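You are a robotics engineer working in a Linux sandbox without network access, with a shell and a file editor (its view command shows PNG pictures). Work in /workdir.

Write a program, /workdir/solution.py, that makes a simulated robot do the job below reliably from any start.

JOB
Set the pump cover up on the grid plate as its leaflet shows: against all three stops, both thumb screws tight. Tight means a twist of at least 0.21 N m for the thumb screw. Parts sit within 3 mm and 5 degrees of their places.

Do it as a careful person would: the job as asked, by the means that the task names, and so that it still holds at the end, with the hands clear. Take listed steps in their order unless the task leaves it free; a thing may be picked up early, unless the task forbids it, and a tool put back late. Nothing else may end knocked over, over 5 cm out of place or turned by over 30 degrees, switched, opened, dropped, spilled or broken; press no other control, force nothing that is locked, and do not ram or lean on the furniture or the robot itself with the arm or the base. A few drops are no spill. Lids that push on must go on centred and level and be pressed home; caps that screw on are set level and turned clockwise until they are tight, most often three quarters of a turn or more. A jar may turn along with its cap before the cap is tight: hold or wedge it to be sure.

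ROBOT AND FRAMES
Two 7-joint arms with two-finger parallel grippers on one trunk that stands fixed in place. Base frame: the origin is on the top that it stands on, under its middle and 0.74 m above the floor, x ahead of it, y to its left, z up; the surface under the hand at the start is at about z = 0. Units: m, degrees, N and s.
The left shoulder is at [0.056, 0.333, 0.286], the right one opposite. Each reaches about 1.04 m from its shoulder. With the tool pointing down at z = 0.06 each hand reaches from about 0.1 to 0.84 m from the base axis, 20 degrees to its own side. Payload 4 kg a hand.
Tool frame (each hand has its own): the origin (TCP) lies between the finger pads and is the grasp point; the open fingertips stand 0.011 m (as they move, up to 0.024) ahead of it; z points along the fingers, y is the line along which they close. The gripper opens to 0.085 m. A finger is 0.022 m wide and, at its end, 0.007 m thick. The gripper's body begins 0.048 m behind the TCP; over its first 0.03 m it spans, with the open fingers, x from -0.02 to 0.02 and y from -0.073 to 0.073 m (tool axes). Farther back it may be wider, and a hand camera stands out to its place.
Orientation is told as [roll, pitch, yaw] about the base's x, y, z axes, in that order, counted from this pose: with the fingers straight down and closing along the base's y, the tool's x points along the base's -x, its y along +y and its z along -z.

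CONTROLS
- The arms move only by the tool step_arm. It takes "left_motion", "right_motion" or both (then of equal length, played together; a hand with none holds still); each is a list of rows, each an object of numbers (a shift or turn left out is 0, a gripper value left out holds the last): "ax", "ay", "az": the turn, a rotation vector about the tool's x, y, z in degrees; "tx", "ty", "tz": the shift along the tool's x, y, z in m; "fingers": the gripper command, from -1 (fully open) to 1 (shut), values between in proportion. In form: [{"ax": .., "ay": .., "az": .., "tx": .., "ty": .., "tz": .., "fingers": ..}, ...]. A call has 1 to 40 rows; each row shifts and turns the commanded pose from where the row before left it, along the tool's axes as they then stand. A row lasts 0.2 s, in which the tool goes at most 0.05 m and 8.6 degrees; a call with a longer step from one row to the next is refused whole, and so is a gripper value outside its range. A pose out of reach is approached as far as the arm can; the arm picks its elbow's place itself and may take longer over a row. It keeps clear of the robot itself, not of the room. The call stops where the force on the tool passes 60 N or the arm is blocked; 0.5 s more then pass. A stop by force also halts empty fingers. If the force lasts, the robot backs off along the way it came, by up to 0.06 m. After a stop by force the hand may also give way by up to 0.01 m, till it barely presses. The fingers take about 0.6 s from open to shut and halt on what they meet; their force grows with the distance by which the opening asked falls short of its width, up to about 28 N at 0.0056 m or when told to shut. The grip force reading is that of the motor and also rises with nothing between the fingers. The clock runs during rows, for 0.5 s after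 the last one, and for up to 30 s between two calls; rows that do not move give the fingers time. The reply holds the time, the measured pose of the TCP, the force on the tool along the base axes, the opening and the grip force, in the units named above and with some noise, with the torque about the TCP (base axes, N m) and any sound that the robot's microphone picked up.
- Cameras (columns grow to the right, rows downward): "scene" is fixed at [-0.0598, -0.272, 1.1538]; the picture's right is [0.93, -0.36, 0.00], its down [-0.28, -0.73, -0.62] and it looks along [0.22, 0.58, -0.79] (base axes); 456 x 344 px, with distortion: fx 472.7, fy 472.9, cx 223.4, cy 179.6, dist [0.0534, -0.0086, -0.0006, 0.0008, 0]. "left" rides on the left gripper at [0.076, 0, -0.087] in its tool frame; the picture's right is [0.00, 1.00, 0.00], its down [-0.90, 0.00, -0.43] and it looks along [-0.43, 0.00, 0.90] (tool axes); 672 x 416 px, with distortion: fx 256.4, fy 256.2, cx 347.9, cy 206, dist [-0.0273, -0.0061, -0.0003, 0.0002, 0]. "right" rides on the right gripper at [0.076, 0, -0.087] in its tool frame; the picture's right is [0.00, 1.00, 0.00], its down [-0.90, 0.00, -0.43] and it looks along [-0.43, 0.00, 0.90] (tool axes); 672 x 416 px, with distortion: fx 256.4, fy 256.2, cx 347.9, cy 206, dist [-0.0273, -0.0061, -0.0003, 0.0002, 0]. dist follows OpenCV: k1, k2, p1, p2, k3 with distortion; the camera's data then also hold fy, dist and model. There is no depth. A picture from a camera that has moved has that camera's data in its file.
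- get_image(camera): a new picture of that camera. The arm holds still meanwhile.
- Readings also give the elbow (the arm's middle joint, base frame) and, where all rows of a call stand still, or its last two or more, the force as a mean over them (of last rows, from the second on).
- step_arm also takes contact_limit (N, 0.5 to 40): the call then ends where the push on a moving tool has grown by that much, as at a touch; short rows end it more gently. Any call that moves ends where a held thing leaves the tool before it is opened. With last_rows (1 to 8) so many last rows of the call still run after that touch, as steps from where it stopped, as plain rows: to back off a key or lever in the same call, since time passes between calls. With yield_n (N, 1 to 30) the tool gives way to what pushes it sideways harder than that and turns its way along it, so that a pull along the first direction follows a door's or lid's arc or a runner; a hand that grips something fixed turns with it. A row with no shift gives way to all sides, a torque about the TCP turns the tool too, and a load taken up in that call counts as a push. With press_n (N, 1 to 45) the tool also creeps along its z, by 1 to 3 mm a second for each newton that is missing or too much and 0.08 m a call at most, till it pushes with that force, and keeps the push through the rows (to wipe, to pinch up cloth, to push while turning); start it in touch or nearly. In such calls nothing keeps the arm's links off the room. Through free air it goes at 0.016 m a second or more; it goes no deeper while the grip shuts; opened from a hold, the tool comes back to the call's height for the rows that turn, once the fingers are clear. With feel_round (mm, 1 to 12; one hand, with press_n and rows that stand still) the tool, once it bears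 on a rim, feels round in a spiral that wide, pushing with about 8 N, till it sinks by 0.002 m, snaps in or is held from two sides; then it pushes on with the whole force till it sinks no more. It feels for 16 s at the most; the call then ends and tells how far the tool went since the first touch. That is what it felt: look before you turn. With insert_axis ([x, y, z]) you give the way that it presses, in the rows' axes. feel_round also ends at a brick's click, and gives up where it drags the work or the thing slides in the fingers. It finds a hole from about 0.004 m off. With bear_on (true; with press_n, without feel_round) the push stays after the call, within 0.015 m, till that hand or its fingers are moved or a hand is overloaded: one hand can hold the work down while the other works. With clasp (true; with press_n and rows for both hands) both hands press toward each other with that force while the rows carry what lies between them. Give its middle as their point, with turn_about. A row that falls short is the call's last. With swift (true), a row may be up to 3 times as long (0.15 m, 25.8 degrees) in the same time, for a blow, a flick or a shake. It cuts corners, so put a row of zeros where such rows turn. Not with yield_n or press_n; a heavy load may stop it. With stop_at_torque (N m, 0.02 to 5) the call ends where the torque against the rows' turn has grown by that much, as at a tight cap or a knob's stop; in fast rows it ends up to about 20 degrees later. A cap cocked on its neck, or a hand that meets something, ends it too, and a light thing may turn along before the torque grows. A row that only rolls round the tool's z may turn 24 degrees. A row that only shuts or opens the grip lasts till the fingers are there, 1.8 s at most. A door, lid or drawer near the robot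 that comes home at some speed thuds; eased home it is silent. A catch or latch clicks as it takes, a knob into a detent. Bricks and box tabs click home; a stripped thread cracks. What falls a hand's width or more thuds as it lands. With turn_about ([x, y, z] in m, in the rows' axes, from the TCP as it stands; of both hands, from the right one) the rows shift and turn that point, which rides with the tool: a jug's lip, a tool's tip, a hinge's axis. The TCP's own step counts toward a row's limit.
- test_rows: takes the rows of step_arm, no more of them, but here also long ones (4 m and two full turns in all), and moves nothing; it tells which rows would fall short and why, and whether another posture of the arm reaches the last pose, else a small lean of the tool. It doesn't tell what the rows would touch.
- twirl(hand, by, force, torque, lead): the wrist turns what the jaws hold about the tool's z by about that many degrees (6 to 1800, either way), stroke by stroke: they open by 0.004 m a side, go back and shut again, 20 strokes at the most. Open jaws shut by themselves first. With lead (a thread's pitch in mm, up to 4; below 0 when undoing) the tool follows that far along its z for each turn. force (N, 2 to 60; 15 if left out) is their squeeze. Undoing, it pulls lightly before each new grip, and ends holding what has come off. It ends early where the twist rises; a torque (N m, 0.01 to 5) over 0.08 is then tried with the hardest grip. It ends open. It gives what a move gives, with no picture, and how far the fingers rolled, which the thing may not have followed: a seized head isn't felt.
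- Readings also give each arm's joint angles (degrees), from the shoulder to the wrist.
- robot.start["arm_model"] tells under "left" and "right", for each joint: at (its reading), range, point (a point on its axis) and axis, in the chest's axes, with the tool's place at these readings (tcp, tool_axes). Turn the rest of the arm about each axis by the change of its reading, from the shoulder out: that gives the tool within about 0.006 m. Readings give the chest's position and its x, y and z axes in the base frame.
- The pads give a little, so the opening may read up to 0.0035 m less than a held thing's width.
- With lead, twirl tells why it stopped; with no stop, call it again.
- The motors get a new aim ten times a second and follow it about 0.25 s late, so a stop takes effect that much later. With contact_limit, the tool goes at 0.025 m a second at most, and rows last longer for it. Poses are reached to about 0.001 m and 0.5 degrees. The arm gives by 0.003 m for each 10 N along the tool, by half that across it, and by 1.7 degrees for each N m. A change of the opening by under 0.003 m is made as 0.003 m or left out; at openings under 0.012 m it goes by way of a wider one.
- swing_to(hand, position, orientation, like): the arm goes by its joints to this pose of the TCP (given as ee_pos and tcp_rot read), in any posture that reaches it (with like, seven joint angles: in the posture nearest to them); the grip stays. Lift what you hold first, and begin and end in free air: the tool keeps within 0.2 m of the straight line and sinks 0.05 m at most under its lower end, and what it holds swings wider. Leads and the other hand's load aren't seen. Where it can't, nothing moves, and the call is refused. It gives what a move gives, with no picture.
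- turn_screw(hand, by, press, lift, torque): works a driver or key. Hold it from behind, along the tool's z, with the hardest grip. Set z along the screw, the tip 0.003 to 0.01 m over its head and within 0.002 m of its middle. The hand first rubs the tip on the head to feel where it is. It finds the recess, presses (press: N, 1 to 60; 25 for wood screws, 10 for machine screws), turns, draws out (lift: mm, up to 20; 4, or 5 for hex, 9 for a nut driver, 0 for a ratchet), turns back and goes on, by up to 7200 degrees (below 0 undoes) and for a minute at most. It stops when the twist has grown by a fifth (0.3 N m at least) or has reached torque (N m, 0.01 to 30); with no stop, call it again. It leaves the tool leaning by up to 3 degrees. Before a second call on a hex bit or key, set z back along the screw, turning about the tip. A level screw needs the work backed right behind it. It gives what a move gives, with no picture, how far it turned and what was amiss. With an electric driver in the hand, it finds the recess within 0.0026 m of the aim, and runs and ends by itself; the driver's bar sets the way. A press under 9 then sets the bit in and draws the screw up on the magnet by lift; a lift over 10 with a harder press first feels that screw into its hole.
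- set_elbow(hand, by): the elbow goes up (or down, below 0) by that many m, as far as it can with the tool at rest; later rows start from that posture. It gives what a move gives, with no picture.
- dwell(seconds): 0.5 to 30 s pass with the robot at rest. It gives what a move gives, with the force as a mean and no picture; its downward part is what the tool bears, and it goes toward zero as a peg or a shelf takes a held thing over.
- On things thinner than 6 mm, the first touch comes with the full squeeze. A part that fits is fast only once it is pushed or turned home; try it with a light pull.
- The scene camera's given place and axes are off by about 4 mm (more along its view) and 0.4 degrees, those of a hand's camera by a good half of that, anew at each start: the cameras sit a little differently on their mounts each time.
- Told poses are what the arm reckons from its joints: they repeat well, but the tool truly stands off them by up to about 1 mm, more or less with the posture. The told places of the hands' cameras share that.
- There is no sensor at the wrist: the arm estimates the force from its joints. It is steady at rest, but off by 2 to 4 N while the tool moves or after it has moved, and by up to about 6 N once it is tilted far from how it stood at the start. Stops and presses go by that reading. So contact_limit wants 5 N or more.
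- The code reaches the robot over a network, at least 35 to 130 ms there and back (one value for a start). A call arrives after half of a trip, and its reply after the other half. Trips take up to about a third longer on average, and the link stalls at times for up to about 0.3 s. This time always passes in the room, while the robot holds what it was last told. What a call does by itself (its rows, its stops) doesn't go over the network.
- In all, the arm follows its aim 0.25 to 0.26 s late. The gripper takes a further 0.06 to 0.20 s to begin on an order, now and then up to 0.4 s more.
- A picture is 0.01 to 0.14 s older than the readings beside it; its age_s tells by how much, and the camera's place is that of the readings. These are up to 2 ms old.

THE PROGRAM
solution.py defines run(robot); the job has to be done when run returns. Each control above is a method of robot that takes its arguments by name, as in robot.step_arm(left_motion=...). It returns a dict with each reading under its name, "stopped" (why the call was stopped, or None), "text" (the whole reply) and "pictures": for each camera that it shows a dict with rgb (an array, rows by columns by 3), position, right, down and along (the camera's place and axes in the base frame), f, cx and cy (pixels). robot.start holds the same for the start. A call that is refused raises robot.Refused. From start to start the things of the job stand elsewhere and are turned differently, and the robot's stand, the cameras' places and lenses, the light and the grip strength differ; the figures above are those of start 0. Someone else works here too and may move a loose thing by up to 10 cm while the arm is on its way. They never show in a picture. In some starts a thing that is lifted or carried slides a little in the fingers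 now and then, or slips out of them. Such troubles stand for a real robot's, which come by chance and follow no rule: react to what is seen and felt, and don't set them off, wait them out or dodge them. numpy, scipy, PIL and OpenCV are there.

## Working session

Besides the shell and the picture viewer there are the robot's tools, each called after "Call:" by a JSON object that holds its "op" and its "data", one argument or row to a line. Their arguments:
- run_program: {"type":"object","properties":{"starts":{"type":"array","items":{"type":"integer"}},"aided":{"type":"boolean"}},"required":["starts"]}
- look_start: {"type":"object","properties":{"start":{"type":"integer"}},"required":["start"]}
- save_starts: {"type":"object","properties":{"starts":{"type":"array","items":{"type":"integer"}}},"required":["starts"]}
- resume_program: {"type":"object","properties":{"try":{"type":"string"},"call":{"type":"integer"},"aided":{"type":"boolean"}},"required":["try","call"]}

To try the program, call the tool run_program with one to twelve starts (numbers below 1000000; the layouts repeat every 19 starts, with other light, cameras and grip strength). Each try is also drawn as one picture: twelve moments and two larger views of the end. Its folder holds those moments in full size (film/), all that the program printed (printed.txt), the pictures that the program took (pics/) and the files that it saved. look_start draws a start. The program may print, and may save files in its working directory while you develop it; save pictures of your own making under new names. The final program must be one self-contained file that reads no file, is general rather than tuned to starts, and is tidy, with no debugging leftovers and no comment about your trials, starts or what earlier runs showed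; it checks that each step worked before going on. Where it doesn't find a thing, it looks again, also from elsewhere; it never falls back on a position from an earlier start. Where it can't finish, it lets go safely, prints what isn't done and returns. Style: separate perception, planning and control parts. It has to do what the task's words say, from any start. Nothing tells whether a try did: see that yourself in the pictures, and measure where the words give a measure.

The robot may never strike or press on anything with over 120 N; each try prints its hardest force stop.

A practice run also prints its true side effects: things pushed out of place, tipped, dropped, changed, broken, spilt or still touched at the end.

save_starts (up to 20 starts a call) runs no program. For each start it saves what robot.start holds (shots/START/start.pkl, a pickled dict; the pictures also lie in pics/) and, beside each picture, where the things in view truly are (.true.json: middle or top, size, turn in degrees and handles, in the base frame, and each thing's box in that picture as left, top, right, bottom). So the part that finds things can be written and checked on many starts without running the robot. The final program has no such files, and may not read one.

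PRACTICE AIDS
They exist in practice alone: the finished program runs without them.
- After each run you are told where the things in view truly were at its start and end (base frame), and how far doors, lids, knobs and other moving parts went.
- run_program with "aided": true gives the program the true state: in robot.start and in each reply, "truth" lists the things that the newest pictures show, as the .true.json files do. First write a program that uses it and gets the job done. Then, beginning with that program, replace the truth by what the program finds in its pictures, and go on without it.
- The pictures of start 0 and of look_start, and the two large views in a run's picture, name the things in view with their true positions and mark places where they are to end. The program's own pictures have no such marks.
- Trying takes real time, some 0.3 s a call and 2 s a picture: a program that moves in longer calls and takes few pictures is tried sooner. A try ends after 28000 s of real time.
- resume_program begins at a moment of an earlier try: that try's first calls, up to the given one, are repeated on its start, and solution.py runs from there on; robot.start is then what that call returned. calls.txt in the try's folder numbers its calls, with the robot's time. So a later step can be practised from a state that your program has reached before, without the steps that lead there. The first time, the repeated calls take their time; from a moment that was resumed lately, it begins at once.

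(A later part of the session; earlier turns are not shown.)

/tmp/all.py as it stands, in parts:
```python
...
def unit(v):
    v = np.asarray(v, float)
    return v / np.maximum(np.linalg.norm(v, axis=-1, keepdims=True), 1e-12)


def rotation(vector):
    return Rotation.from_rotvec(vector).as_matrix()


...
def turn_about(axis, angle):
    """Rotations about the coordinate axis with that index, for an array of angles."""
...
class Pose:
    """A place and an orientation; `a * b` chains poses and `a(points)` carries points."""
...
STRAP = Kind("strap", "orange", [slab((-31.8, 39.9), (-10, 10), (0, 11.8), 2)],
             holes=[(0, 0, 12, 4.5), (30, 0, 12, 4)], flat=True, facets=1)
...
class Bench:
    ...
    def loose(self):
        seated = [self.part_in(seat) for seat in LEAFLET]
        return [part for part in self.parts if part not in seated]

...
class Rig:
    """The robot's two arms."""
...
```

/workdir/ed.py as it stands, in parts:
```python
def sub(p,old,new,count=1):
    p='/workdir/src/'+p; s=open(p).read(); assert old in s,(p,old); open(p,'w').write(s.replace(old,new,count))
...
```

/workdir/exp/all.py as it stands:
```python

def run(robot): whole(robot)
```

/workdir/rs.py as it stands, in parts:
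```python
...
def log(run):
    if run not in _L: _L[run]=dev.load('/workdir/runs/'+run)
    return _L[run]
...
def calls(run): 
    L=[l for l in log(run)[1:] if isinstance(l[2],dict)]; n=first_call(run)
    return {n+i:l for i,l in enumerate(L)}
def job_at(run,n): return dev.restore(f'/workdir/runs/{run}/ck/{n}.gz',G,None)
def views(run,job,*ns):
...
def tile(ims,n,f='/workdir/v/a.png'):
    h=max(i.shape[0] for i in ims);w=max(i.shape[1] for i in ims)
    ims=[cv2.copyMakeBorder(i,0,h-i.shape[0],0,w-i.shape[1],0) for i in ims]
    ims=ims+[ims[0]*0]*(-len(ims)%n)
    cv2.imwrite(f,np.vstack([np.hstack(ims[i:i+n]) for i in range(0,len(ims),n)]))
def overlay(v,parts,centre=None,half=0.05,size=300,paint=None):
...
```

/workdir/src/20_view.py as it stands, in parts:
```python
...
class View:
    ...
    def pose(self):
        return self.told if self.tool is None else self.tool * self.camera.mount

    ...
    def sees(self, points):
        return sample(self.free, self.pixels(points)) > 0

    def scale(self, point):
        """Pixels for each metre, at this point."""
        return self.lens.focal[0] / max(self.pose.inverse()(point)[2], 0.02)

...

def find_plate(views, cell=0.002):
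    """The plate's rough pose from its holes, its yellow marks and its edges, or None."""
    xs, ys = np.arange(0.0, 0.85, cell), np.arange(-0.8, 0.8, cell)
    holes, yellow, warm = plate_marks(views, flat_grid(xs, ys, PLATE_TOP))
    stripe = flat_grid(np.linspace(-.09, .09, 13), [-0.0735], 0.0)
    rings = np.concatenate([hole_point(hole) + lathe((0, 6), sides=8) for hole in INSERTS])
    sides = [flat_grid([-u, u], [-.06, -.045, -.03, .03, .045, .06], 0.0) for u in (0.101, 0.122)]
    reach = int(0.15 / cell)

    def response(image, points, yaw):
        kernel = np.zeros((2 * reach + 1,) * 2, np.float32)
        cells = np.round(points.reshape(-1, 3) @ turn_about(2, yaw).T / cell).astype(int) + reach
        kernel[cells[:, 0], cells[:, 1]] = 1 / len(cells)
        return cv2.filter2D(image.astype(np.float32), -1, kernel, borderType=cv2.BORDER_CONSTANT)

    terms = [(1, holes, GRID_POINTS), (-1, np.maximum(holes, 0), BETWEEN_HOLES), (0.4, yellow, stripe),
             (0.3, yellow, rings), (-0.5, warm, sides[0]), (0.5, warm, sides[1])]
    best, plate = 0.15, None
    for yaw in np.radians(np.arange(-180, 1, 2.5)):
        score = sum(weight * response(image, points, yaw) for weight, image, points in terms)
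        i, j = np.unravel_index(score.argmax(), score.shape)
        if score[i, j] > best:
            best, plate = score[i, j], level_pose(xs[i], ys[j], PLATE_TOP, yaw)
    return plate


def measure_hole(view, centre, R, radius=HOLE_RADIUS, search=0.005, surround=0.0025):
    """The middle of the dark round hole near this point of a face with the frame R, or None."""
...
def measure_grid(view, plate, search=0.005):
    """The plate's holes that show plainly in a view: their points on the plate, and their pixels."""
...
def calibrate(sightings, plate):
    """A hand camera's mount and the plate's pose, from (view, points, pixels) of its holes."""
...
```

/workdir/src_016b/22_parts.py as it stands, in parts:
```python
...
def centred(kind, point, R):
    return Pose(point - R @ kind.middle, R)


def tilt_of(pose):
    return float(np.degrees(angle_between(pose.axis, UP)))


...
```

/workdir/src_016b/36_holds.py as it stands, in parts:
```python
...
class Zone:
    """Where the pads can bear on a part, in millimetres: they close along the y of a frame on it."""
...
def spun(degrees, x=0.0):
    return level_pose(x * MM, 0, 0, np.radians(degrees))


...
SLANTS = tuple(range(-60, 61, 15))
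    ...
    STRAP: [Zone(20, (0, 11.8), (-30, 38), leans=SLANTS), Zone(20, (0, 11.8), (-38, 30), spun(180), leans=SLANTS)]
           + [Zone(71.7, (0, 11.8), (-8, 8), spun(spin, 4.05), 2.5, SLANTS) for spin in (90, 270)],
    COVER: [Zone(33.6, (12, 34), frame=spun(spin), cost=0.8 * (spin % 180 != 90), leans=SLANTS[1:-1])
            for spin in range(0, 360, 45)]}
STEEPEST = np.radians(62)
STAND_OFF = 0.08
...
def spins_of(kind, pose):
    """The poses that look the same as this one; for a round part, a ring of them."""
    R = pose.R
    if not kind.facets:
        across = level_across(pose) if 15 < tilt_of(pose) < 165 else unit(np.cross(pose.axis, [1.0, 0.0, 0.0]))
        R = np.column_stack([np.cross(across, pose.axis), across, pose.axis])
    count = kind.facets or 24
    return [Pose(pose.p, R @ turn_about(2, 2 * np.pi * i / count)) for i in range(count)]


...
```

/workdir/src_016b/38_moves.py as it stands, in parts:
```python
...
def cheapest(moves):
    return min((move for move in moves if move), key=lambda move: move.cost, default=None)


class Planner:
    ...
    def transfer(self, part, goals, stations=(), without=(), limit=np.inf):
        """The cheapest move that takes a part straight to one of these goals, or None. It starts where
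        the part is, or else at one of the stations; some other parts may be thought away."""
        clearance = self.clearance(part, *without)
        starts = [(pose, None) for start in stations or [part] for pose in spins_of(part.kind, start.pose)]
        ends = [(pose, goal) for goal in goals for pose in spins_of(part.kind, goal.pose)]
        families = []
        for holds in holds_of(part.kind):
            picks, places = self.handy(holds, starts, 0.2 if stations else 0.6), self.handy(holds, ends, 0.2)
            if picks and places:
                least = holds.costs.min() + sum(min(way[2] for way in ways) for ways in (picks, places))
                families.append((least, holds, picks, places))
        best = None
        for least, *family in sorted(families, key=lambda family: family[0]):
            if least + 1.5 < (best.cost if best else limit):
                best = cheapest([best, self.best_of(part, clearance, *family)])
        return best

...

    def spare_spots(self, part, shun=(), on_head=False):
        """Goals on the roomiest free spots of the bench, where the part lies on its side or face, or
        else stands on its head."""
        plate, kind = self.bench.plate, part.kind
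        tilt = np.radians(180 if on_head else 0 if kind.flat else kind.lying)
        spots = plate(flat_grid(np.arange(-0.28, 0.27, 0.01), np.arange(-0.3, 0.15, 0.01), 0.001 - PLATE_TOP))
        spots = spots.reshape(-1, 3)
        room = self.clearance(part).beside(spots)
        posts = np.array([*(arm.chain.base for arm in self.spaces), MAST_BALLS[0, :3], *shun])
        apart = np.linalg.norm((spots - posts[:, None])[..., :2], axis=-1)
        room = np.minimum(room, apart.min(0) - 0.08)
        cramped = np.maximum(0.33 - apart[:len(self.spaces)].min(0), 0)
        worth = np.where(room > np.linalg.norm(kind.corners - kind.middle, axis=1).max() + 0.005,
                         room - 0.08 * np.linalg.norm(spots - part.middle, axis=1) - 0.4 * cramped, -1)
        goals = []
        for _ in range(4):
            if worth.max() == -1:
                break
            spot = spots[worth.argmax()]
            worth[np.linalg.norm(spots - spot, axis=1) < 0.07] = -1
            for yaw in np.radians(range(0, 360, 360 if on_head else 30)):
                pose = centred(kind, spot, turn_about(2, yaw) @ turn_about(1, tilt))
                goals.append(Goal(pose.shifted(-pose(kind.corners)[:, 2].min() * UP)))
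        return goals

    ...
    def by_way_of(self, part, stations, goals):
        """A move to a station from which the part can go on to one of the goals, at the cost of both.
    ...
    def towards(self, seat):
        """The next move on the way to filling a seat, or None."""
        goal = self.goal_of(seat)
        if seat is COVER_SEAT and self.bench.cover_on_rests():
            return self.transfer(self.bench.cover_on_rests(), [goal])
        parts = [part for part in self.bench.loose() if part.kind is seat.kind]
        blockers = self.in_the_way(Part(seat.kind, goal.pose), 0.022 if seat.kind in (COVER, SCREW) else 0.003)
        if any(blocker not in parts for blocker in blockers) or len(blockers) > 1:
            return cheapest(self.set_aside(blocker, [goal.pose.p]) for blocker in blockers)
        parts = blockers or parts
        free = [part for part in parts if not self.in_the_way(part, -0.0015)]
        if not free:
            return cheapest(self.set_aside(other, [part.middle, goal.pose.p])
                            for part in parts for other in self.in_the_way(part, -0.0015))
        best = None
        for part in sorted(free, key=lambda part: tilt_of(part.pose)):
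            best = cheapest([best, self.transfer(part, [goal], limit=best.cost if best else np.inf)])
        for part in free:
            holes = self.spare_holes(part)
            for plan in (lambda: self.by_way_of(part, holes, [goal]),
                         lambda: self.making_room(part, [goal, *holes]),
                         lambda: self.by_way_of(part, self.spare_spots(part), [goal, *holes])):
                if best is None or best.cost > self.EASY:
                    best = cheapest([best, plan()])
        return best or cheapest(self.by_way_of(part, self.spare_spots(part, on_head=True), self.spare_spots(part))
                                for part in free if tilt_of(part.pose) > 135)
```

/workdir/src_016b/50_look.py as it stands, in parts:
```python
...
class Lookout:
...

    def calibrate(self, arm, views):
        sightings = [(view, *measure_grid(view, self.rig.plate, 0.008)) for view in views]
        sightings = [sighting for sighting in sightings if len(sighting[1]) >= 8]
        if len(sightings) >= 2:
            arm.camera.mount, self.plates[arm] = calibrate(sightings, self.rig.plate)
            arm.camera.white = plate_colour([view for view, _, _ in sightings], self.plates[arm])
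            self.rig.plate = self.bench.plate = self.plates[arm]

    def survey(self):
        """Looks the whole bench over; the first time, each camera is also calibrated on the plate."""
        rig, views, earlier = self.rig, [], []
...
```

```bash
cd /workdir && cat > e1.py <<'EOF'
from ed import *
sub('20_view.py','''def find_plate(views, cell=0.002):
    """The plate's rough pose from its holes, its yellow marks and its edges, or None."""
    xs, ys = np.arange(0.0, 0.85, cell), np.arange(-0.8, 0.8, cell)
''','''def find_plate(views, low=(0.0, -0.8), high=(0.85, 0.8), cell=0.002):
    """The plate's rough pose between these corners, from its holes, yellow marks and edges; or None."""
    xs, ys = (np.arange(start, end, cell) for start, end in zip(low, high))
''')
sub('20_view.py','''    return plate


def measure_hole''','''    return plate


def measure_hole''')
sub('50_look.py','''    def calibrate(self, arm, views):
        sightings = [(view, *measure_grid(view, self.rig.plate, 0.008)) for view in views]
        sightings = [sighting for sighting in sightings if len(sighting[1]) >= 8]
        if len(sightings) >= 2:
            arm.camera.mount, self.plates[arm] = calibrate(sightings, self.rig.plate)
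''','''    def calibrate(self, arm, views):
        """Finds how an arm's camera sits on it, and where exactly the plate lies."""
        rough = self.rig.plate
        if not self.plates:
            rough = find_plate(views, rough.p[:2] - 0.22, rough.p[:2] + 0.22) or rough
        sightings = [(view, *measure_grid(view, rough, 0.008)) for view in views]
        sightings = [sighting for sighting in sightings if len(sighting[1]) >= 8]
        if len(sightings) >= 2:
            arm.camera.mount, self.plates[arm] = calibrate(sightings, rough)
''')
EOF
PYTHONPATH=. python e1.py; cat > t.py <<'EOF'
from rs import *
for run in ['016_start32','016_start31','016_start28']:
    L=log(run)
    class R: 
        class Refused(Exception): pass
    r=R(); r.start=L[0][2]; rig=Rig(r)
    class J: pass
    j=J(); j.rig=rig
    C=calls(run); ns=[n for n,c in C.items() if c[0]=='get_image' and n<56]
    V=views(run,j,*ns)
    a=V[0].arm; V=[v for v in V if v.arm is a][:14]
    t=time.time(); p=find_plate(V,(0,-0.1),(0.5,0.6)); print(run,len(V),p.p,np.degrees(p.yaw),time.time()-t,[len(measure_grid(v,p,0.008)[0]) for v in V])
EOF
python t.py
```

```text
016_start32 14 [0.214 0.07  0.016] -90.0 3.5516104698181152 [32, 27, 22, 22, 5, 1, 18, 32, 0, 0, 30, 32, 32, 27]
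016_start31 14 [0.312 0.368 0.016] -90.0 3.4735422134399414 [28, 32, 27, 13, 22, 1, 12, 4, 0, 0, 31, 33, 33, 32]
016_start28 14 [0.264 0.42  0.016] -90.0 2.711869478225708 [19, 31, 27, 33, 1, 0, 9, 9, 21, 0, 33, 32, 32, 33]
```

```bash
cd /workdir && cat src/22_parts.py
```

```text
# ======================================================================================
# Perception: fitting a part's shape to pictures
# ======================================================================================

@dataclass
class Outline:
    """Points on the edges that a part shows in a view, with the normals that lead off it. At an
    edge of a glossy flank, the flank's width in pixels is given; elsewhere that is infinite."""
    points: np.ndarray
    pixels: np.ndarray
    normals: np.ndarray
    bare: np.ndarray
    flank: np.ndarray
    shown: float


def trace(corners, pixels, spacing):
    """Evenly spaced points round a convex figure: their places, pixels and outward normals."""
    order = cv2.convexHull(pixels.astype(np.float32), returnPoints=False)[:, 0]
    corners, pixels = corners[order], pixels[order]
    steps = np.roll(pixels, -1, 0) - pixels
    lengths = np.maximum(np.linalg.norm(steps, axis=1), 1e-6)
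    normals = steps[:, ::-1] * [1, -1] / lengths[:, None]
    ends = np.cumsum(lengths)
    at = np.arange(0, ends[-1], max(spacing, ends[-1] / 150))
    i = np.searchsorted(ends, at)
    share = (1 - (ends[i] - at) / lengths[i])[:, None]
    points = corners[i] + share * (np.roll(corners, -1, 0) - corners)[i]
    return points, pixels[i] + share * steps[i], normals[i], (normals, (normals * pixels).sum(1))


def beyond(figure, pixels):
    """How far pixels lie outside a traced figure."""
    sides, limits = figure[-1]
    return (pixels @ sides.T - limits).max(1)


def near_end(kind, piece, pose, view):
    """The end of a round piece that faces a view from about along its axis, or else None. In such
    a view its flank mirrors what is round it, and shows little of its paint."""
    facing = unit(view.pose.p - pose(piece.mean(0))) @ pose.axis
    if kind.flat or abs(facing) < 0.85:
        return None
    heights = piece[:, 2] * np.sign(facing)
    return piece[heights > heights.max() - 0.0065]


def outline(kind, pose, view, with_bare=False, spacing=2.0):
    def traced(piece, spacing=spacing):
        return trace(pose(piece), view.pixels(pose(piece)), spacing)

    figures, rows = [traced(piece) for piece in kind.pieces], []
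    depths = [np.linalg.norm(pose(piece.mean(0)) - view.pose.p) for piece in kind.pieces]
    for i, piece in enumerate(kind.pieces if with_bare else kind.painted):
        points, pixels, normals, _ = figures[i]
        bare, flank = i >= len(kind.painted), np.full(len(points), np.inf)
        end = None if bare else near_end(kind, piece, pose, view)
        if end is not None:
            width = beyond(traced(end), pixels)
            flank[width > 1.0] = width[width > 1.0]
        keep = flank > 2.5
        for j, figure in enumerate(figures):
            if j != i and (bare or j < len(kind.painted) or depths[j] < depths[i]):
                keep &= beyond(figure, pixels) > 1.0
        rows.append((points[keep], pixels[keep], normals[keep], np.full(keep.sum(), bare), flank[keep]))
    if unit(view.pose.p - pose.p) @ pose.axis > 0.45:
        for x, y, z, radius in kind.holes:
            points, pixels, normals, _ = traced(lathe((z, radius), at=(x, y), sides=24), spacing / 2)
            rows.append((points, pixels, -normals, np.zeros(len(points), bool), np.full(len(points), np.inf)))
    columns = [np.concatenate(column) for column in zip(*rows)]
    keep = sample(view.free, columns[1]) > 0
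    return Outline(*(column[keep] for column in columns), keep.mean() if len(keep) else 0.0)


def find_edges(view, paint, line, reach):
    """How far along each normal the part's edge is seen, in pixels, and how plainly."""
    ticks = np.arange(-reach - 2, reach + 2.1, 0.5)
    probes = line.pixels[:, None] + ticks[:, None] * line.normals[:, None]
    painted = sample(view.paints[paint], probes) / 255.0
    colours = sample(view.rgb, probes).astype(np.float32)
    falls = painted[:, 1:-7] - painted[:, 7:-1]
    changes = np.linalg.norm(colours[:, 2:-6] - colours[:, 6:-2], axis=-1)
    plain, flank = changes / (changes + 35), line.flank[:, None]
    strength = np.where(line.bare[:, None], plain, np.maximum(falls, 0.85 * plain * np.isfinite(flank)))
    strength *= ticks[4:-4] > 1.9 - flank
    best = (strength * (1 - 0.4 * (ticks[4:-4] / (reach + 0.5)) ** 2)).argmax(1)
    rows = np.arange(len(best))
    across = colours[rows[:, None], best[:, None] + np.arange(9)] ** 2.2
    span = across[:, :1] - across[:, -1:]
    inside = np.clip(((across - across[:, -1:]) * span).sum(-1) / ((span ** 2).sum(-1) + 1), 0, 1)
    offsets = ticks[best + 4] + np.where(line.bare, 0, np.clip(0.5 * inside.sum(1) - 2.25, -1, 1))
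    return offsets, np.clip(strength[rows, best], 0, 1)


LOOSE = np.array([0.01, 0.01, 0.01, 0.4, 0.4, 0.4])
ON_BENCH = np.array([0.01, 0.01, 0.0005, 1e-4, 1e-4, 0.2])
HELD_FAST = np.array([0.0008, 0.0003, 0.0005, 0.005, 0.01, 0.01])
SLIDING = np.array([0.0002, 0.0003, 0.003, 0.003, 0.003, 0.003])
SWINGING = np.array([0.002, 0.0003, 0.003, 0.005, 0.05, 0.01])
SET_DOWN = np.array([0.002, 0.002, 0.001, 0.02, 0.02, 0.05])
COARSE, FINE = (9, 6, 4, 2.5), (3, 2, 1.5)


def fit(kind, pose, views, reaches, spread=LOOSE, frame=np.eye(3)):
    """The pose that lays the part's outline on the views. The spread tells how far it is
    expected to shift along and turn about the frame's axes."""
    turn = np.kron(np.eye(2), frame)
    prior = turn @ np.diag(1 / np.asarray(spread) ** 2) @ turn.T
    moved = np.zeros(6)
    for reach in reaches:
        pivot, rows = pose(kind.middle), []
        for view in views:
            line = outline(kind, pose, view, with_bare=reach < 2.5)
            if len(line.points) > 5:
                offsets, strength = find_edges(view, kind.paint, line, reach)
                local = view.pose.inverse()(line.points)
                slant = -(line.normals * local[:, :2]).sum(1) / local[:, 2]
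                pull = np.column_stack([line.normals, slant]) @ view.pose.R.T * view.lens.focal[0] / local[:, 2:]
                weight = ramp(strength, 0.25, 0.7) * np.where(line.bare, 0.5, 1) * 100 / (40 + len(offsets))
                rows.append((np.hstack([pull, np.cross(line.points - pivot, pull)]), offsets, weight))
        if not rows:
            break
        J, offsets, weight = (np.concatenate(column) for column in zip(*rows))
        step = np.zeros(6)
        for width in (reach, reach / 2, reach / 3):
            trust = weight / (1 + ((offsets - J @ step) / width) ** 2) ** 2
            step = np.linalg.solve((J.T * trust) @ J + prior, (J.T * trust) @ offsets - prior @ moved)
        moved += step
        turned = rotation(step[3:]) @ pose.R
        pose = Pose(pivot + step[:3] - turned @ kind.middle, turned)
    return pose


def support(kind, pose, view, reach=1.0, bare=False):
    """The share of the painted or bare outline that a view bears out, or None if little shows."""
    line = outline(kind, pose, view, with_bare=bare)
    if line.shown < 0.4 or (line.bare == bare).sum() < 4:
        return None
    offsets, strength = find_edges(view, kind.paint, line, reach)
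    return float((ramp(strength, 0.2, 0.6) * (np.abs(offsets) < reach + 0.5))[line.bare == bare].mean())


def likeness(kind, pose, view):
    """The area over which a view's paints suit the part, less that where they don't: in square
    metres, and as a share of the part's painted area."""
    height = pose.inverse()(view.pose.p)[2]
    shapes = [(piece, 2) for piece in kind.bare]
    for piece in kind.painted:
        end = near_end(kind, piece, pose, view)
        shapes += [(piece, 1)] if end is None else [(piece, 4), (end, 1)]
    shapes.sort(key=lambda shape: -abs(shape[0][:, 2].mean() - height))
    shapes += [(lathe((z, r), at=(x, y), sides=12), 3) for x, y, z, r in kind.holes]
    figures = [view.pixels(pose(piece)) for piece, _ in shapes]
    spread = np.concatenate(figures)
    low, high = (np.clip(edge, 0, view.lens.shape[::-1]).astype(int) for edge in (spread.min(0), spread.max(0) + 2))
    if (high <= low).any():
        return 0.0, 0.0
    window = np.s_[low[1]:high[1], low[0]:high[0]]
    canvas = np.zeros_like(view.free[window])
    for figure, (_, value) in zip(figures, shapes):
        cv2.fillConvexPoly(canvas, cv2.convexHull(((figure - low) * 8).astype(np.int32)), value, shift=3)
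    canvas *= view.free[window]
    paint, bench = view.paints[kind.paint][window] / 255, view.paints["bench"][window] / 255
    canvas[(canvas == 4) & (paint > 0.5)] = 1
    core = cv2.erode((canvas == 1).astype(np.uint8), np.ones((3, 3), np.uint8), borderValue=0) > 0
    area = ((2 * paint - 1)[core].sum() + (0.4 - 1.4 * paint - 0.8 * bench)[canvas == 2].sum()
            + 2 * (1 - 2 * paint)[canvas == 3].sum())
    return area / view.scale(pose(kind.middle)) ** 2, min(area / (core.sum() + 5), 1.2)


def most_of(values):
    """The mean of the better two thirds, which allows for some views being blocked."""
    values = sorted(value for value in values if value is not None)
    return float(np.mean(values[len(values) // 3:])) if values else 0.0


def agreement(kind, pose, views, **options):
    return most_of(support(kind, pose, view, **options) for view in views)


def filling(kind, pose, views):
    return most_of(likeness(kind, pose, view)[1] for view in views)


def around(point, span=0.03):
    return point + [(span, 0, 0), (-span, 0, 0), (0, span, 0), (0, -span, 0), (0, 0, 0.03)]


def best_views(views, point, count):
    """Views that show a point from near by and from different sides."""
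    worth = {view: view.sees(around(point)).mean() ** 3 * ramp(unit(view.pose.p - point)[2], 0.2, 0.5)
             / np.linalg.norm(view.pose.p - point) for view in views if view.sees(point)}
    chosen = []
    while worth and len(chosen) < count:
        chosen.append(max(worth, key=worth.get))
        del worth[chosen[-1]]
        for view in worth:
            worth[view] *= 0.4 + 0.6 * ramp(angle_between(view.pose.p - point, chosen[-1].pose.p - point), 0, 0.6)
    return chosen


def centred(kind, point, R):
    return Pose(point - R @ kind.middle, R)


def tilt_of(pose):
    return float(np.degrees(angle_between(pose.axis, UP)))


def resting_tilts(kind):
    """The tilts at which a part rests on a level face, each with how far a fit may be off it."""
    if kind.flat:
        return [(0.0, 7)] + [(90.0, 7)] * (kind is STRAP)
    return [(0.0, 6), (kind.lying, 4)] + [(180.0, 6)] * (kind is not POST)


def oddness(kind, pose):
    """How unlikely it is for a part to be at rest in this pose."""
    tilt, lowest = tilt_of(pose), pose(kind.corners)[:, 2].min()
    if tilt < 12 and not kind.flat:
        astray = max(-lowest, lowest - 0.024, 0)
    else:
        astray = min(abs(lowest - level) + 0.002 * (level > 0) for level in (0, PLATE_TOP, .02, .024, .036, .044))
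    leaning = tilt > 0.5 if kind.flat else all(abs(tilt - resting) > 0.5 for resting, _ in resting_tilts(kind))
    teetering = not kind.flat and min(tilt, 180 - tilt) < 25
    return leaning * (0.12 + 0.1 * teetering) + max(astray - 0.0015, 0) / 0.025


def merit(kind, pose, views):
    """How well a pose explains the views."""
    worth = 0.6 * agreement(kind, pose, views) + 0.4 * filling(kind, pose, views) - oddness(kind, pose)
    if kind.bare and tilt_of(pose) > 45:
        worth += (0.6 if kind is SCREW else 0.2) * (agreement(kind, pose, views, bare=True) - 0.6)
    return worth


def level_across(pose):
    return unit(np.cross(UP, pose.axis) + [1e-9, 0, 0])


def tilted(kind, pose, tilt):
    return centred(kind, pose(kind.middle), rotation(level_across(pose) * np.radians(tilt - tilt_of(pose))) @ pose.R)


def fit_resting(kind, pose, views, tilt, reaches):
    """The best pose at a given tilt."""
    across = level_across(pose)
    frame = np.column_stack([across, np.cross(UP, across), UP])
    turns = [1e-4, 0.3 if kind is TOWER and 45 < tilt < 135 else 1e-4, 0.4]
    return fit(kind, tilted(kind, pose, tilt), views, reaches, [.01, .01, .01, *turns], frame)


def refine(kind, pose, views, reaches=FINE):
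    """The best pose near a rough one; it is level where the part seems to rest on something level."""
    if kind is TOWER:
        pose = max((fit(kind, Pose(pose.p, pose.R @ turn_about(2, spin)), views, reaches)
                    for spin in np.radians([0, 20, 40])), key=lambda spun: agreement(kind, spun, views))
    starts = [pose]
    if kind is SCREW and 45 < tilt_of(pose) < 135:
        starts += [tilted(kind, pose, tilt_of(pose) + change) for change in (-18, -9, 9, 18)]
    free = max((fit(kind, start, views, reaches) for start in starts), key=lambda p: merit(kind, p, views))
    tilt, leeway = min(resting_tilts(kind), key=lambda pair: abs(pair[0] - tilt_of(free)))
    fits = [fit_resting(kind, start, views, tilt, FINE) for start in (free, pose)]
    fits += [free] * (abs(tilt_of(free) - tilt) > leeway / 2)
    return max(fits, key=lambda candidate: merit(kind, candidate, views))


def right_way_round(kind, pose, views):
    """Of a part whose paint looks alike from both ends, the pose that the rest of it bears out."""
    if kind not in (REST, STOP, POST, STRAP):
        return pose
    swapped = centred(kind, pose(kind.middle), pose.R @ turn_about(2 if kind.flat else 1, np.pi))
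    return max(pose, refine(kind, swapped, views), key=lambda candidate: merit(kind, candidate, views))


# ======================================================================================
# Perception: finding the parts
# ======================================================================================

BENCH_LOW, BENCH_HIGH = np.array([LEFT_WALL, FRONT_EDGE, -PLATE_TOP]), np.array([TAPE + 0.1, BACK_WALL, 0.08])
SURE = 0.5


class Votes:
    """For the cells of a box over the bench, which share of the views show each paint there."""
    CELL = 0.004

    def __init__(self, views, plate, low=BENCH_LOW, high=BENCH_HIGH):
        low, high = np.maximum(low, BENCH_LOW), np.minimum(high, BENCH_HIGH)
        ticks = [np.arange(a + self.CELL / 2, b, self.CELL) for a, b in zip(low, high)]
        self.plate, self.cells = plate, plate(np.stack(np.meshgrid(*ticks, indexing="ij"), -1))
        flat = self.cells.reshape(-1, 3)
        counts = np.zeros((len(PAINTS), len(flat)), np.uint8)
        open_air = np.flatnonzero(room_heights(plate, flat) < flat[:, 2] + 0.025)
        for view in views:
            near = open_air[((flat[open_air] - view.pose.p) ** 2).sum(1) < 0.6 ** 2]
            near = near[~behind_leaflet(plate, flat[near], view.pose.p)]
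            counts[sample(view.labels, view.pixels(flat[near]), cv2.INTER_NEAREST), near] += 1
        self.counts = counts.reshape((-1,) + self.cells.shape[:3])
        self.seen = self.counts[1:].sum(0, dtype=np.uint8)

    def share(self, paint):
        count = self.counts[PAINTS.index(paint)].astype(np.float32)
        return (count >= 2) * count / (self.seen + np.float32(0.5))

    def blobs(self, kind):
        """Places where a part of this kind may be, the likeliest first. The cover shows by its bore."""
        solid = ramp(self.share("black" if kind is COVER else kind.paint), 0.3, 0.85)
        dense = ndimage.gaussian_filter(solid, 1.5, mode="constant")
        dense -= 1.5 * ndimage.uniform_filter(solid, (17, 17, 3))
        if kind is COVER:
            dense *= ramp(ndimage.uniform_filter(self.share("grey")[..., :2].mean(-1), 17), 0.2, 0.5)[..., None]
        span = 9 if kind is STRAP else 5
        for _ in range(24 if kind is TOWER else 8):
            peak = np.unravel_index(dense.argmax(), dense.shape)
            if dense[peak] < 0.05:
                return
            box = tuple(slice(max(i - span, 0), i + span + 1) for i in peak)
            yield np.average(self.cells[box].reshape(-1, 3), 0, solid[box].ravel() ** 2 + 1e-9)
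            apart = np.linalg.norm((self.cells[box[:2]] - self.cells[peak])[..., :2], axis=-1)
            dense[box[:2]] *= apart > span * self.CELL


def guesses(kind, point):
    """Rough poses for a part whose paint was seen round a point."""
    if kind is COVER:
        base = 0.0 if point[2] < 0.045 else point[2] - 0.03
        return [level_pose(*point[:2], base, yaw) for yaw in np.radians(range(0, 360, 12))]
    if kind is STRAP:
        yaws = turn_about(2, np.radians(range(0, 180, 15)))
        tips = [turn_about(axis, np.radians(tip)) for axis, tip in ((0, 90), (0, 45), (0, -45), (1, 25), (1, -25))]
        return ([centred(kind, point + along * R[:, 0], R) for R in yaws for along in (-0.012, 0, 0.012)]
                + [centred(kind, point, R @ tip) for R in yaws for tip in tips])
    ends = 180 if kind in (REST, STOP, POST) else 360
    tilts = [kind.lying] + [45, 130] * (kind in (SCREW, TOWER))
    turns = [turn_about(2, yaw) @ turn_about(1, tilt) for yaw in np.radians(range(0, ends, 30)) for tilt in np.radians(tilts)]
    bulk = np.array([0, 0, 0.067]) if kind is TOWER else kind.middle
    return [Pose(point - R @ bulk, R) for R in [np.eye(3), *turns] + [turn_about(1, np.pi)] * (kind is not POST)]


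def buried(kind, pose, blocks):
    """The share of a part that a pose would put inside the plate or a holder, other than in a hole."""
    if tilt_of(pose) < 15 and not kind.flat:
        return 0.0
    return sum(block.covers(pose(kind.some_skin(200)), -0.002).mean() for block in blocks)


def grounded(kind, pose):
    """A part that lies about as low as the bench is laid exactly on it."""
    lowest = pose(kind.corners)[:, 2].min()
    return pose.shifted(-lowest * UP) if abs(lowest) < 0.0035 and (kind.flat or tilt_of(pose) > 45) else pose


def identify(kind, point, views, blocks, expected=()):
    """The best pose for a part of this kind near a point, and how well it explains the views."""
    def worth(pose):
        return merit(kind, pose, views) - 3 * buried(kind, pose, blocks)

    views = best_views(views, point, 4)
    if len(views) < 2:
        return None, 0.0
    rough = sorted((pose for pose in guesses(kind, point) if buried(kind, pose, blocks) < 0.15 or kind.flat),
                   key=lambda pose: -most_of(likeness(kind, pose, view)[0] for view in views))
    if filling(kind, rough[0], views) < 0.05:
        return None, 0.0
    tilts = [round(tilt_of(pose)) for pose in rough]
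    rough = [pose for i, pose in enumerate(rough) if tilts[:i].count(tilts[i]) < 3]
    poses = [fit_resting(kind, pose, views, tilt_of(pose), COARSE) for pose in rough]
    poses = sorted((pose for pose in poses if agreement(kind, pose, views) > 0.35), key=worth)
    poses = poses[-2:] + [pose for pose in poses[:-2] if kind is STRAP and tilt_of(pose) < 1][-1:]
    poses = [right_way_round(kind, refine(kind, pose, views, COARSE[2:] + FINE[1:]), views)
             for pose in [*poses, *expected]]
    return max(((grounded(kind, pose), worth(pose)) for pose in poses), key=lambda pair: pair[1], default=(None, 0.0))


def find_parts(kind, votes, views, blocks, known):
    """The parts of a kind that the views show, apart from known ones, each with its merit."""
    taken, found = [part for part in known if part.kind is kind], []
    for point in votes.blobs(kind):
        if not any(part.covers(point, 0.003) for part in taken):
            in_sight = [view for view in views if not behind_leaflet(votes.plate, point, view.pose.p)]
            pose, sureness = identify(kind, point, in_sight, blocks)
            if sureness > SURE and not any(part.covers(pose(kind.middle), 0.002) for part in taken):
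                taken.append(Part(kind, pose))
                found.append((sureness, taken[-1]))
    return found


def between_pads(kind, held):
    """A part's pose in the tool frame once the pads have centred it and laid it along themselves."""
    along = held.R[:, 0] if kind is STRAP else held.axis
    if abs(along[1]) > 0.7:
        return held
    R = rotation(np.cross(along, unit(along * [1, 0, 1]))) @ held.R
    nearest = held.p - along * (held.p @ along) if kind is not COVER else held.p
    return Pose(nearest * [1, 0, 1] + R @ held.R.T @ (held.p - nearest), R)


def in_hand(kind, held, view, downs):
    """A held part's pose in the tool frame, or None if the view does not show it there. One view
    can't tell depth, so the part is only taken to have slid in one of the ways that were down while
    it was carried. A flat part, whose outline tells more, may also have swung between the pads."""
    def fitted(shift, swing, spread, frame=np.eye(3)):
        start = view.tool * Pose(shift, turn_about(1, swing)) * held
        pose = fit(kind, start, [view], COARSE[2:] + FINE, spread, view.tool.R @ frame)
        moved = np.linalg.norm(pose(kind.middle) - (view.tool * held)(kind.middle))
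        return (support(kind, pose, view) or 0.0) + 0.5 * likeness(kind, pose, view)[1] - 10 * moved - 0.1 * bool(swing), pose

    view = view if kind is TOWER else view.with_free(np.ones_like(view.free))
    across = np.array([0.0, 1.0, 0.0])
    fits = [] if len(downs) else [fitted(np.zeros(3), 0.0, HELD_FAST)]
    for down in (unit(down * [1, 0, 1]) for down in downs):
        frame = np.column_stack([np.cross(across, down), across, down])
        fits += [fitted(by * down, 0.0, SLIDING, frame) for by in np.arange(0, 0.015, 0.0035)]
        if kind.flat and max(worth for worth, _ in fits) < 1.0:
            fits += [fitted(by * down, swing, SWINGING, frame)
                     for by in (0, 0.005) for swing in np.radians([-30, -18, -6, 6, 18, 30])]
    worth, pose = max(fits, key=lambda pair: pair[0])
    return view.tool.inverse() * pose if worth > 0.3 else None


def still_there(kind, pose, views):
    """The pose of a part that is thought to be about here, or None if the views don't bear that out."""
    spins = np.radians([0, -20, 20] if kind is TOWER else [0])
    fits = [fit(kind, Pose(pose.p, pose.R @ turn_about(2, spin)), views, COARSE[1:] + FINE + FINE[1:], SET_DOWN)
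            for spin in spins]
    pose = max(fits, key=lambda fitted: agreement(kind, fitted, views))
    return pose if filling(kind, pose, views) + agreement(kind, pose, views) > 0.8 else None
```

```bash
cd /workdir && cat > t.py <<'EOF'
from rs import *
run='016_start29'
job=job_at(run,403)
C=calls(run)
ns=[n for n,c in C.items() if c[0]=='get_image' and 373<n<560]
V=views(run,job,*ns)
s=[p for p in job.bench.loose() if p.kind is STRAP][0]
print(s.pose.p,s.pose.R)
V=[v for v in V if v.sees(s.middle) and v.scale(s.middle)>700]
V.sort(key=lambda v:unit(v.pose.p-s.middle)@s.pose.axis)
V=V[:4]+V[-4:]
print([(v.n,round(unit(v.pose.p-s.middle)@s.pose.axis,2)) for v in V])
tile([overlay(v,[],s.middle,0.05,330) for v in V],4)
print([t for t in V[0].truth if 'strap' in t['name']])
EOF
python t.py
```

```text
[0.2667 0.3931 0.0115] [[-0.6866 -0.0266  0.7265]
 [ 0.726   0.0282  0.6872]
 [-0.0388  0.9992  0.    ]]
[(383, np.float64(-0.77)), (537, np.float64(-0.72)), (512, np.float64(-0.69)), (441, np.float64(-0.53)), (481, np.float64(0.19)), (553, np.float64(0.27)), (459, np.float64(0.29)), (497, np.float64(0.42))]
[{'name': 'clamp strap', 'centre': [0.267, 0.399, 0.01], 'size': [0.072, 0.02, 0.012], 'yaw': -46.0, 'tilt': 90, 'foot_top_z': [0.0, 0.02]}, {'name': 'clamp strap', 'centre': [0.1, -0.01, 0.006], 'size': [0.072, 0.02, 0.012], 'yaw': 161.0, 'tilt': 0, 'foot_top_z': [0.0, 0.012]}]
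```

View /workdir/v/a.png

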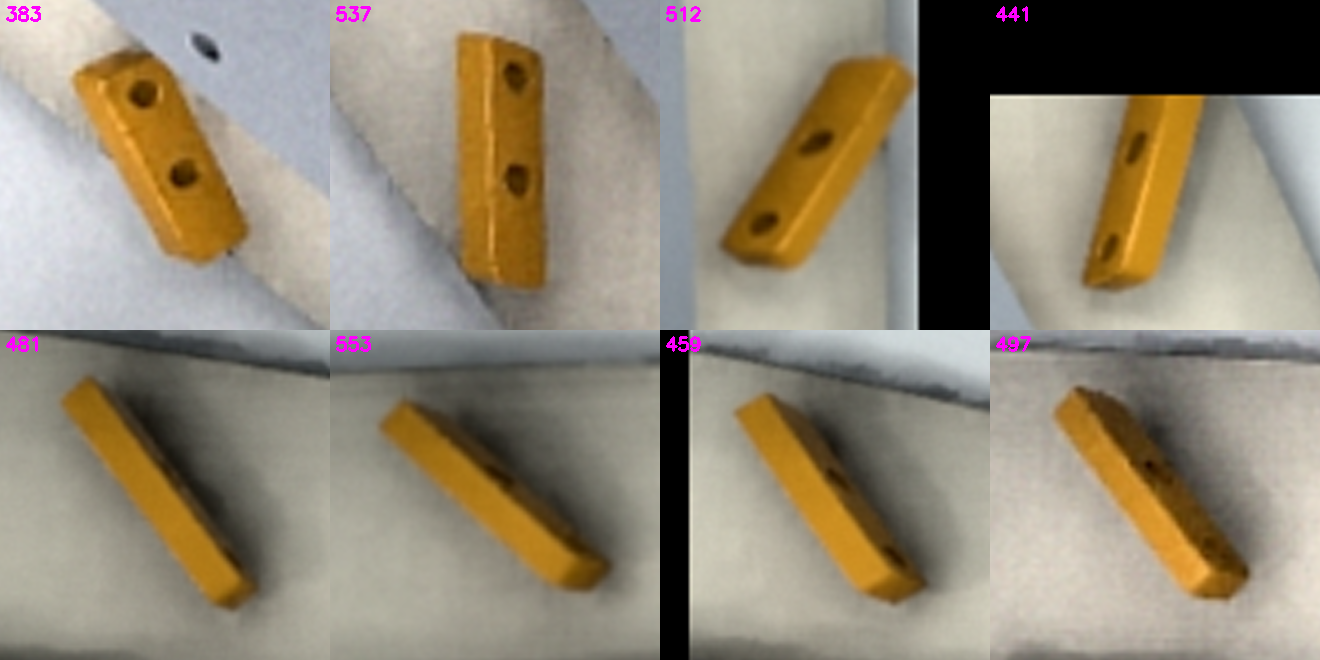

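```bash
cd /workdir && cat > e1.py <<'EOF'
from ed import *
sub('36_holds.py','''           + [Zone(71.7, (0, 11.8), (-8, 8), spun(spin, 4.05), 2.5, SLANTS) for spin in (90, 270)],
''','''           + [Zone(71.7, (0, 11.8), (-8, 8), spun(spin, 4.05), 2.5, SLANTS) for spin in (90, 270)]
           + [Zone(11.8, (-10, 10), (-34, 34), Pose(STRAP.middle, turn_about(0, np.pi / 2)) * spun(spin), 1.0, SLANTS)
              for spin in (0, 180)],
''')
sub('36_holds.py','''    R = pose.R
    if not kind.facets:
''','''    R = pose.R
    if kind is STRAP and tilt_of(pose) > 30:
        return [pose, centred(kind, pose(kind.middle), R @ turn_about(0, np.pi))]
    if not kind.facets:
''')
sub('22_parts.py','''    along = held.R[:, 0] if kind is STRAP else held.axis
    if abs(along[1]) > 0.7:
''','''    if kind is STRAP:
        normal = held.R[:, np.abs(held.R[1]).argmax()]
        R = rotation(np.cross(normal, [0, np.sign(normal[1]), 0])) @ held.R
        return centred(kind, held(kind.middle) * [1, 0, 1], R)
    along = held.axis
    if abs(along[1]) > 0.7:
''')
sub('38_moves.py','''    def spare_spots(self, part, shun=(), on_head=False):
        """Goals on the roomiest free spots of the bench, where the part lies on its side or face, or
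        else stands on its head."""
        plate, kind = self.bench.plate, part.kind
        tilt = np.radians(180 if on_head else 0 if kind.flat else kind.lying)
''','''    def spare_spots(self, part, shun=(), awkward=False):
        """Goals on the roomiest free spots of the bench, where a flat part lies on its face and a round
        one on its side; or else the awkward way, a strap on its edge and a round part on its head."""
        plate, kind = self.bench.plate, part.kind
        tilt = turn_about(int(not kind.flat), np.radians(([0, 90] if kind.flat else [kind.lying, 180])[awkward]))
''')
sub('38_moves.py','''            for yaw in np.radians(range(0, 360, 360 if on_head else 30)):
                pose = centred(kind, spot, turn_about(2, yaw) @ turn_about(1, tilt))
''','''            for yaw in np.radians(range(0, 360, 360 if awkward and not kind.flat else 30)):
                pose = centred(kind, spot, turn_about(2, yaw) @ tilt)
''')
sub('38_moves.py','''        return best or cheapest(self.by_way_of(part, self.spare_spots(part, on_head=True), self.spare_spots(part))
                                for part in free if tilt_of(part.pose) > 135)''','''        return best or cheapest(self.by_way_of(part, self.spare_spots(part, awkward=True), self.spare_spots(part))
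                                for part in free if tilt_of(part.pose) > (30 if part.kind is STRAP else 135))''')
sub('38_moves.py','0.2 if stations else 0.6','0.2 if stations else 0.72')
EOF
PYTHONPATH=. python e1.py; cat t9.py t21.py; OMP_NUM_THREADS=1 python t9.py 016_start29/403 2>&1 | tail -20
```

```text
from rs import *
run,ck=sys.argv[1].split('/'); job=job_at(run,int(ck)); b=job.bench
print(G['_loose'](b)); seat=b.first_gap(); print(seat)
P=job.planner()
import functools
def spy(name):
    f=getattr(Planner,name)
    def g(s,part,*a,**k):
        t=time.process_time(); r=f(s,part,*a,**k)
        print('  '*(name=='transfer'),name,part.kind.name,b.plate.inverse()(part.middle).round(3),len(a[0]),'w/o',len(k.get('without',[])),'from',len(a[1]) if len(a)>1 else 0,'->',r and dev.describe(r,b,G)+str(b.plate.inverse()(r.goal.pose.p).round(3)),f'{time.process_time()-t:.1f}s')
        return r
    setattr(Planner,name,g)
for n in('transfer','by_way_of','making_room','set_aside'): spy(n)
m=P.towards(seat); print(m and dev.describe(m,b,G))
T=b.plate.inverse()(b.clutter.tops()); T=T[T[:,0]<.3]
im=np.full((900,800,3),255,np.uint8)
pt=lambda p:(int((p[0]+.4)*1000),int((.45-p[1])*1000))
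for p in b.plate.inverse()(b.obstacles([]))[::3]: cv2.circle(im,pt(p),0,(150,150,150))
for p in T: cv2.circle(im,pt(p),1,(0,0,255))
cv2.imwrite('v/a.png',im)
# quiet offline plan for first checkpoints: python t21.py RUN...
from t3 import *
import io,contextlib
from multiprocessing import Pool
def one(run):
    ck=min(int(x[:-3]) for x in os.listdir(f'runs/{run}/ck')); f=io.StringIO(); t=time.process_time()
    with contextlib.redirect_stdout(f):
        job=job_at(run,ck); simulate(job,True)
        for seat in SCREW_SEATS:
            try: job.planner().upright_over(job.bench.plate(seat.pose(SCREW_GRIP_HEIGHT*UP)))
            except Setback as e: print('  SCREW',seat,e)
    return f'{run} {time.process_time()-t:.0f}s\n'+''.join(l+'\n' for l in f.getvalue().split('\n')[1:-1] if 'NO MOVE' in l or 'SCREW' in l or 'legs 0' in l or float(l.split('cost ')[1].split()[0])>6.5 or float(l.split('stray ')[1].split()[0])>.2)
for o in Pool(2).imap(one,sys.argv[1:]): print(o,end='',flush=True)
screw [163, -33, -2] T80; screw [277, -34, 22] T80; tower [-86, 155, 44] T0; tower [171, 134, 43] T0; strap [-330, -46, -5] T90 missing []
strap at hole (2, 0)
   transfer strap [-0.33  -0.046 -0.005] 1 w/o 0 from 0 -> None 6.9s
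 by_way_of strap [-0.33  -0.046 -0.005] 0 w/o 0 from 1 -> None 0.0s
   transfer strap [-0.33  -0.046 -0.005] 1 w/o 1 from 0 -> None 0.6s
 making_room strap [-0.33  -0.046 -0.005] 1 w/o 0 from 0 -> None 0.6s
   transfer strap [-0.33  -0.046 -0.005] 48 w/o 0 from 0 -> None 0.5s
 by_way_of strap [-0.33  -0.046 -0.005] 48 w/o 0 from 1 -> None 0.5s
   transfer strap [-0.33  -0.046 -0.005] 48 w/o 0 from 0 -> r strap (-0.330,-0.046) T90 -> bench w12 lean -28/-30 gap 8.0/8.0 cost 5.2[-0.279  0.133 -0.006] 2.4s
   transfer strap [-0.33  -0.046 -0.005] 48 w/o 0 from 1 -> None 0.1s
   transfer strap [-0.33  -0.046 -0.005] 48 w/o 0 from 47 -> r strap (-0.330,-0.046) T90 -> bench w72 lean -45/45 gap 8.0/8.0 cost 8.5[-0.278  0.144 -0.016] 3.4s
   transfer strap [-0.33  -0.046 -0.005] 1 w/o 0 from 0 -> None 0.3s
   transfer strap [-0.33  -0.046 -0.005] 46 w/o 0 from 0 -> r strap (-0.330,-0.046) T90 -> bench w12 lean 28/30 gap 8.0/8.0 cost 5.2[-0.276  0.134 -0.006] 2.7s
   transfer strap [-0.33  -0.046 -0.005] 48 w/o 0 from 1 -> r strap (-0.330,-0.046) T90 -> bench w72 lean -30/60 gap 8.0/7.5 cost 9.9[-0.282  0.136 -0.016] 1.0s
 by_way_of strap [-0.33  -0.046 -0.005] 48 w/o 0 from 48 -> r strap (-0.330,-0.046) T90 -> bench w12 lean 28/30 gap 8.0/8.0 cost 12.1[-0.276  0.134 -0.006] 9.9s
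r strap (-0.330,-0.046) T90 -> bench w12 lean 28/30 gap 8.0/8.0 cost 12.1
```

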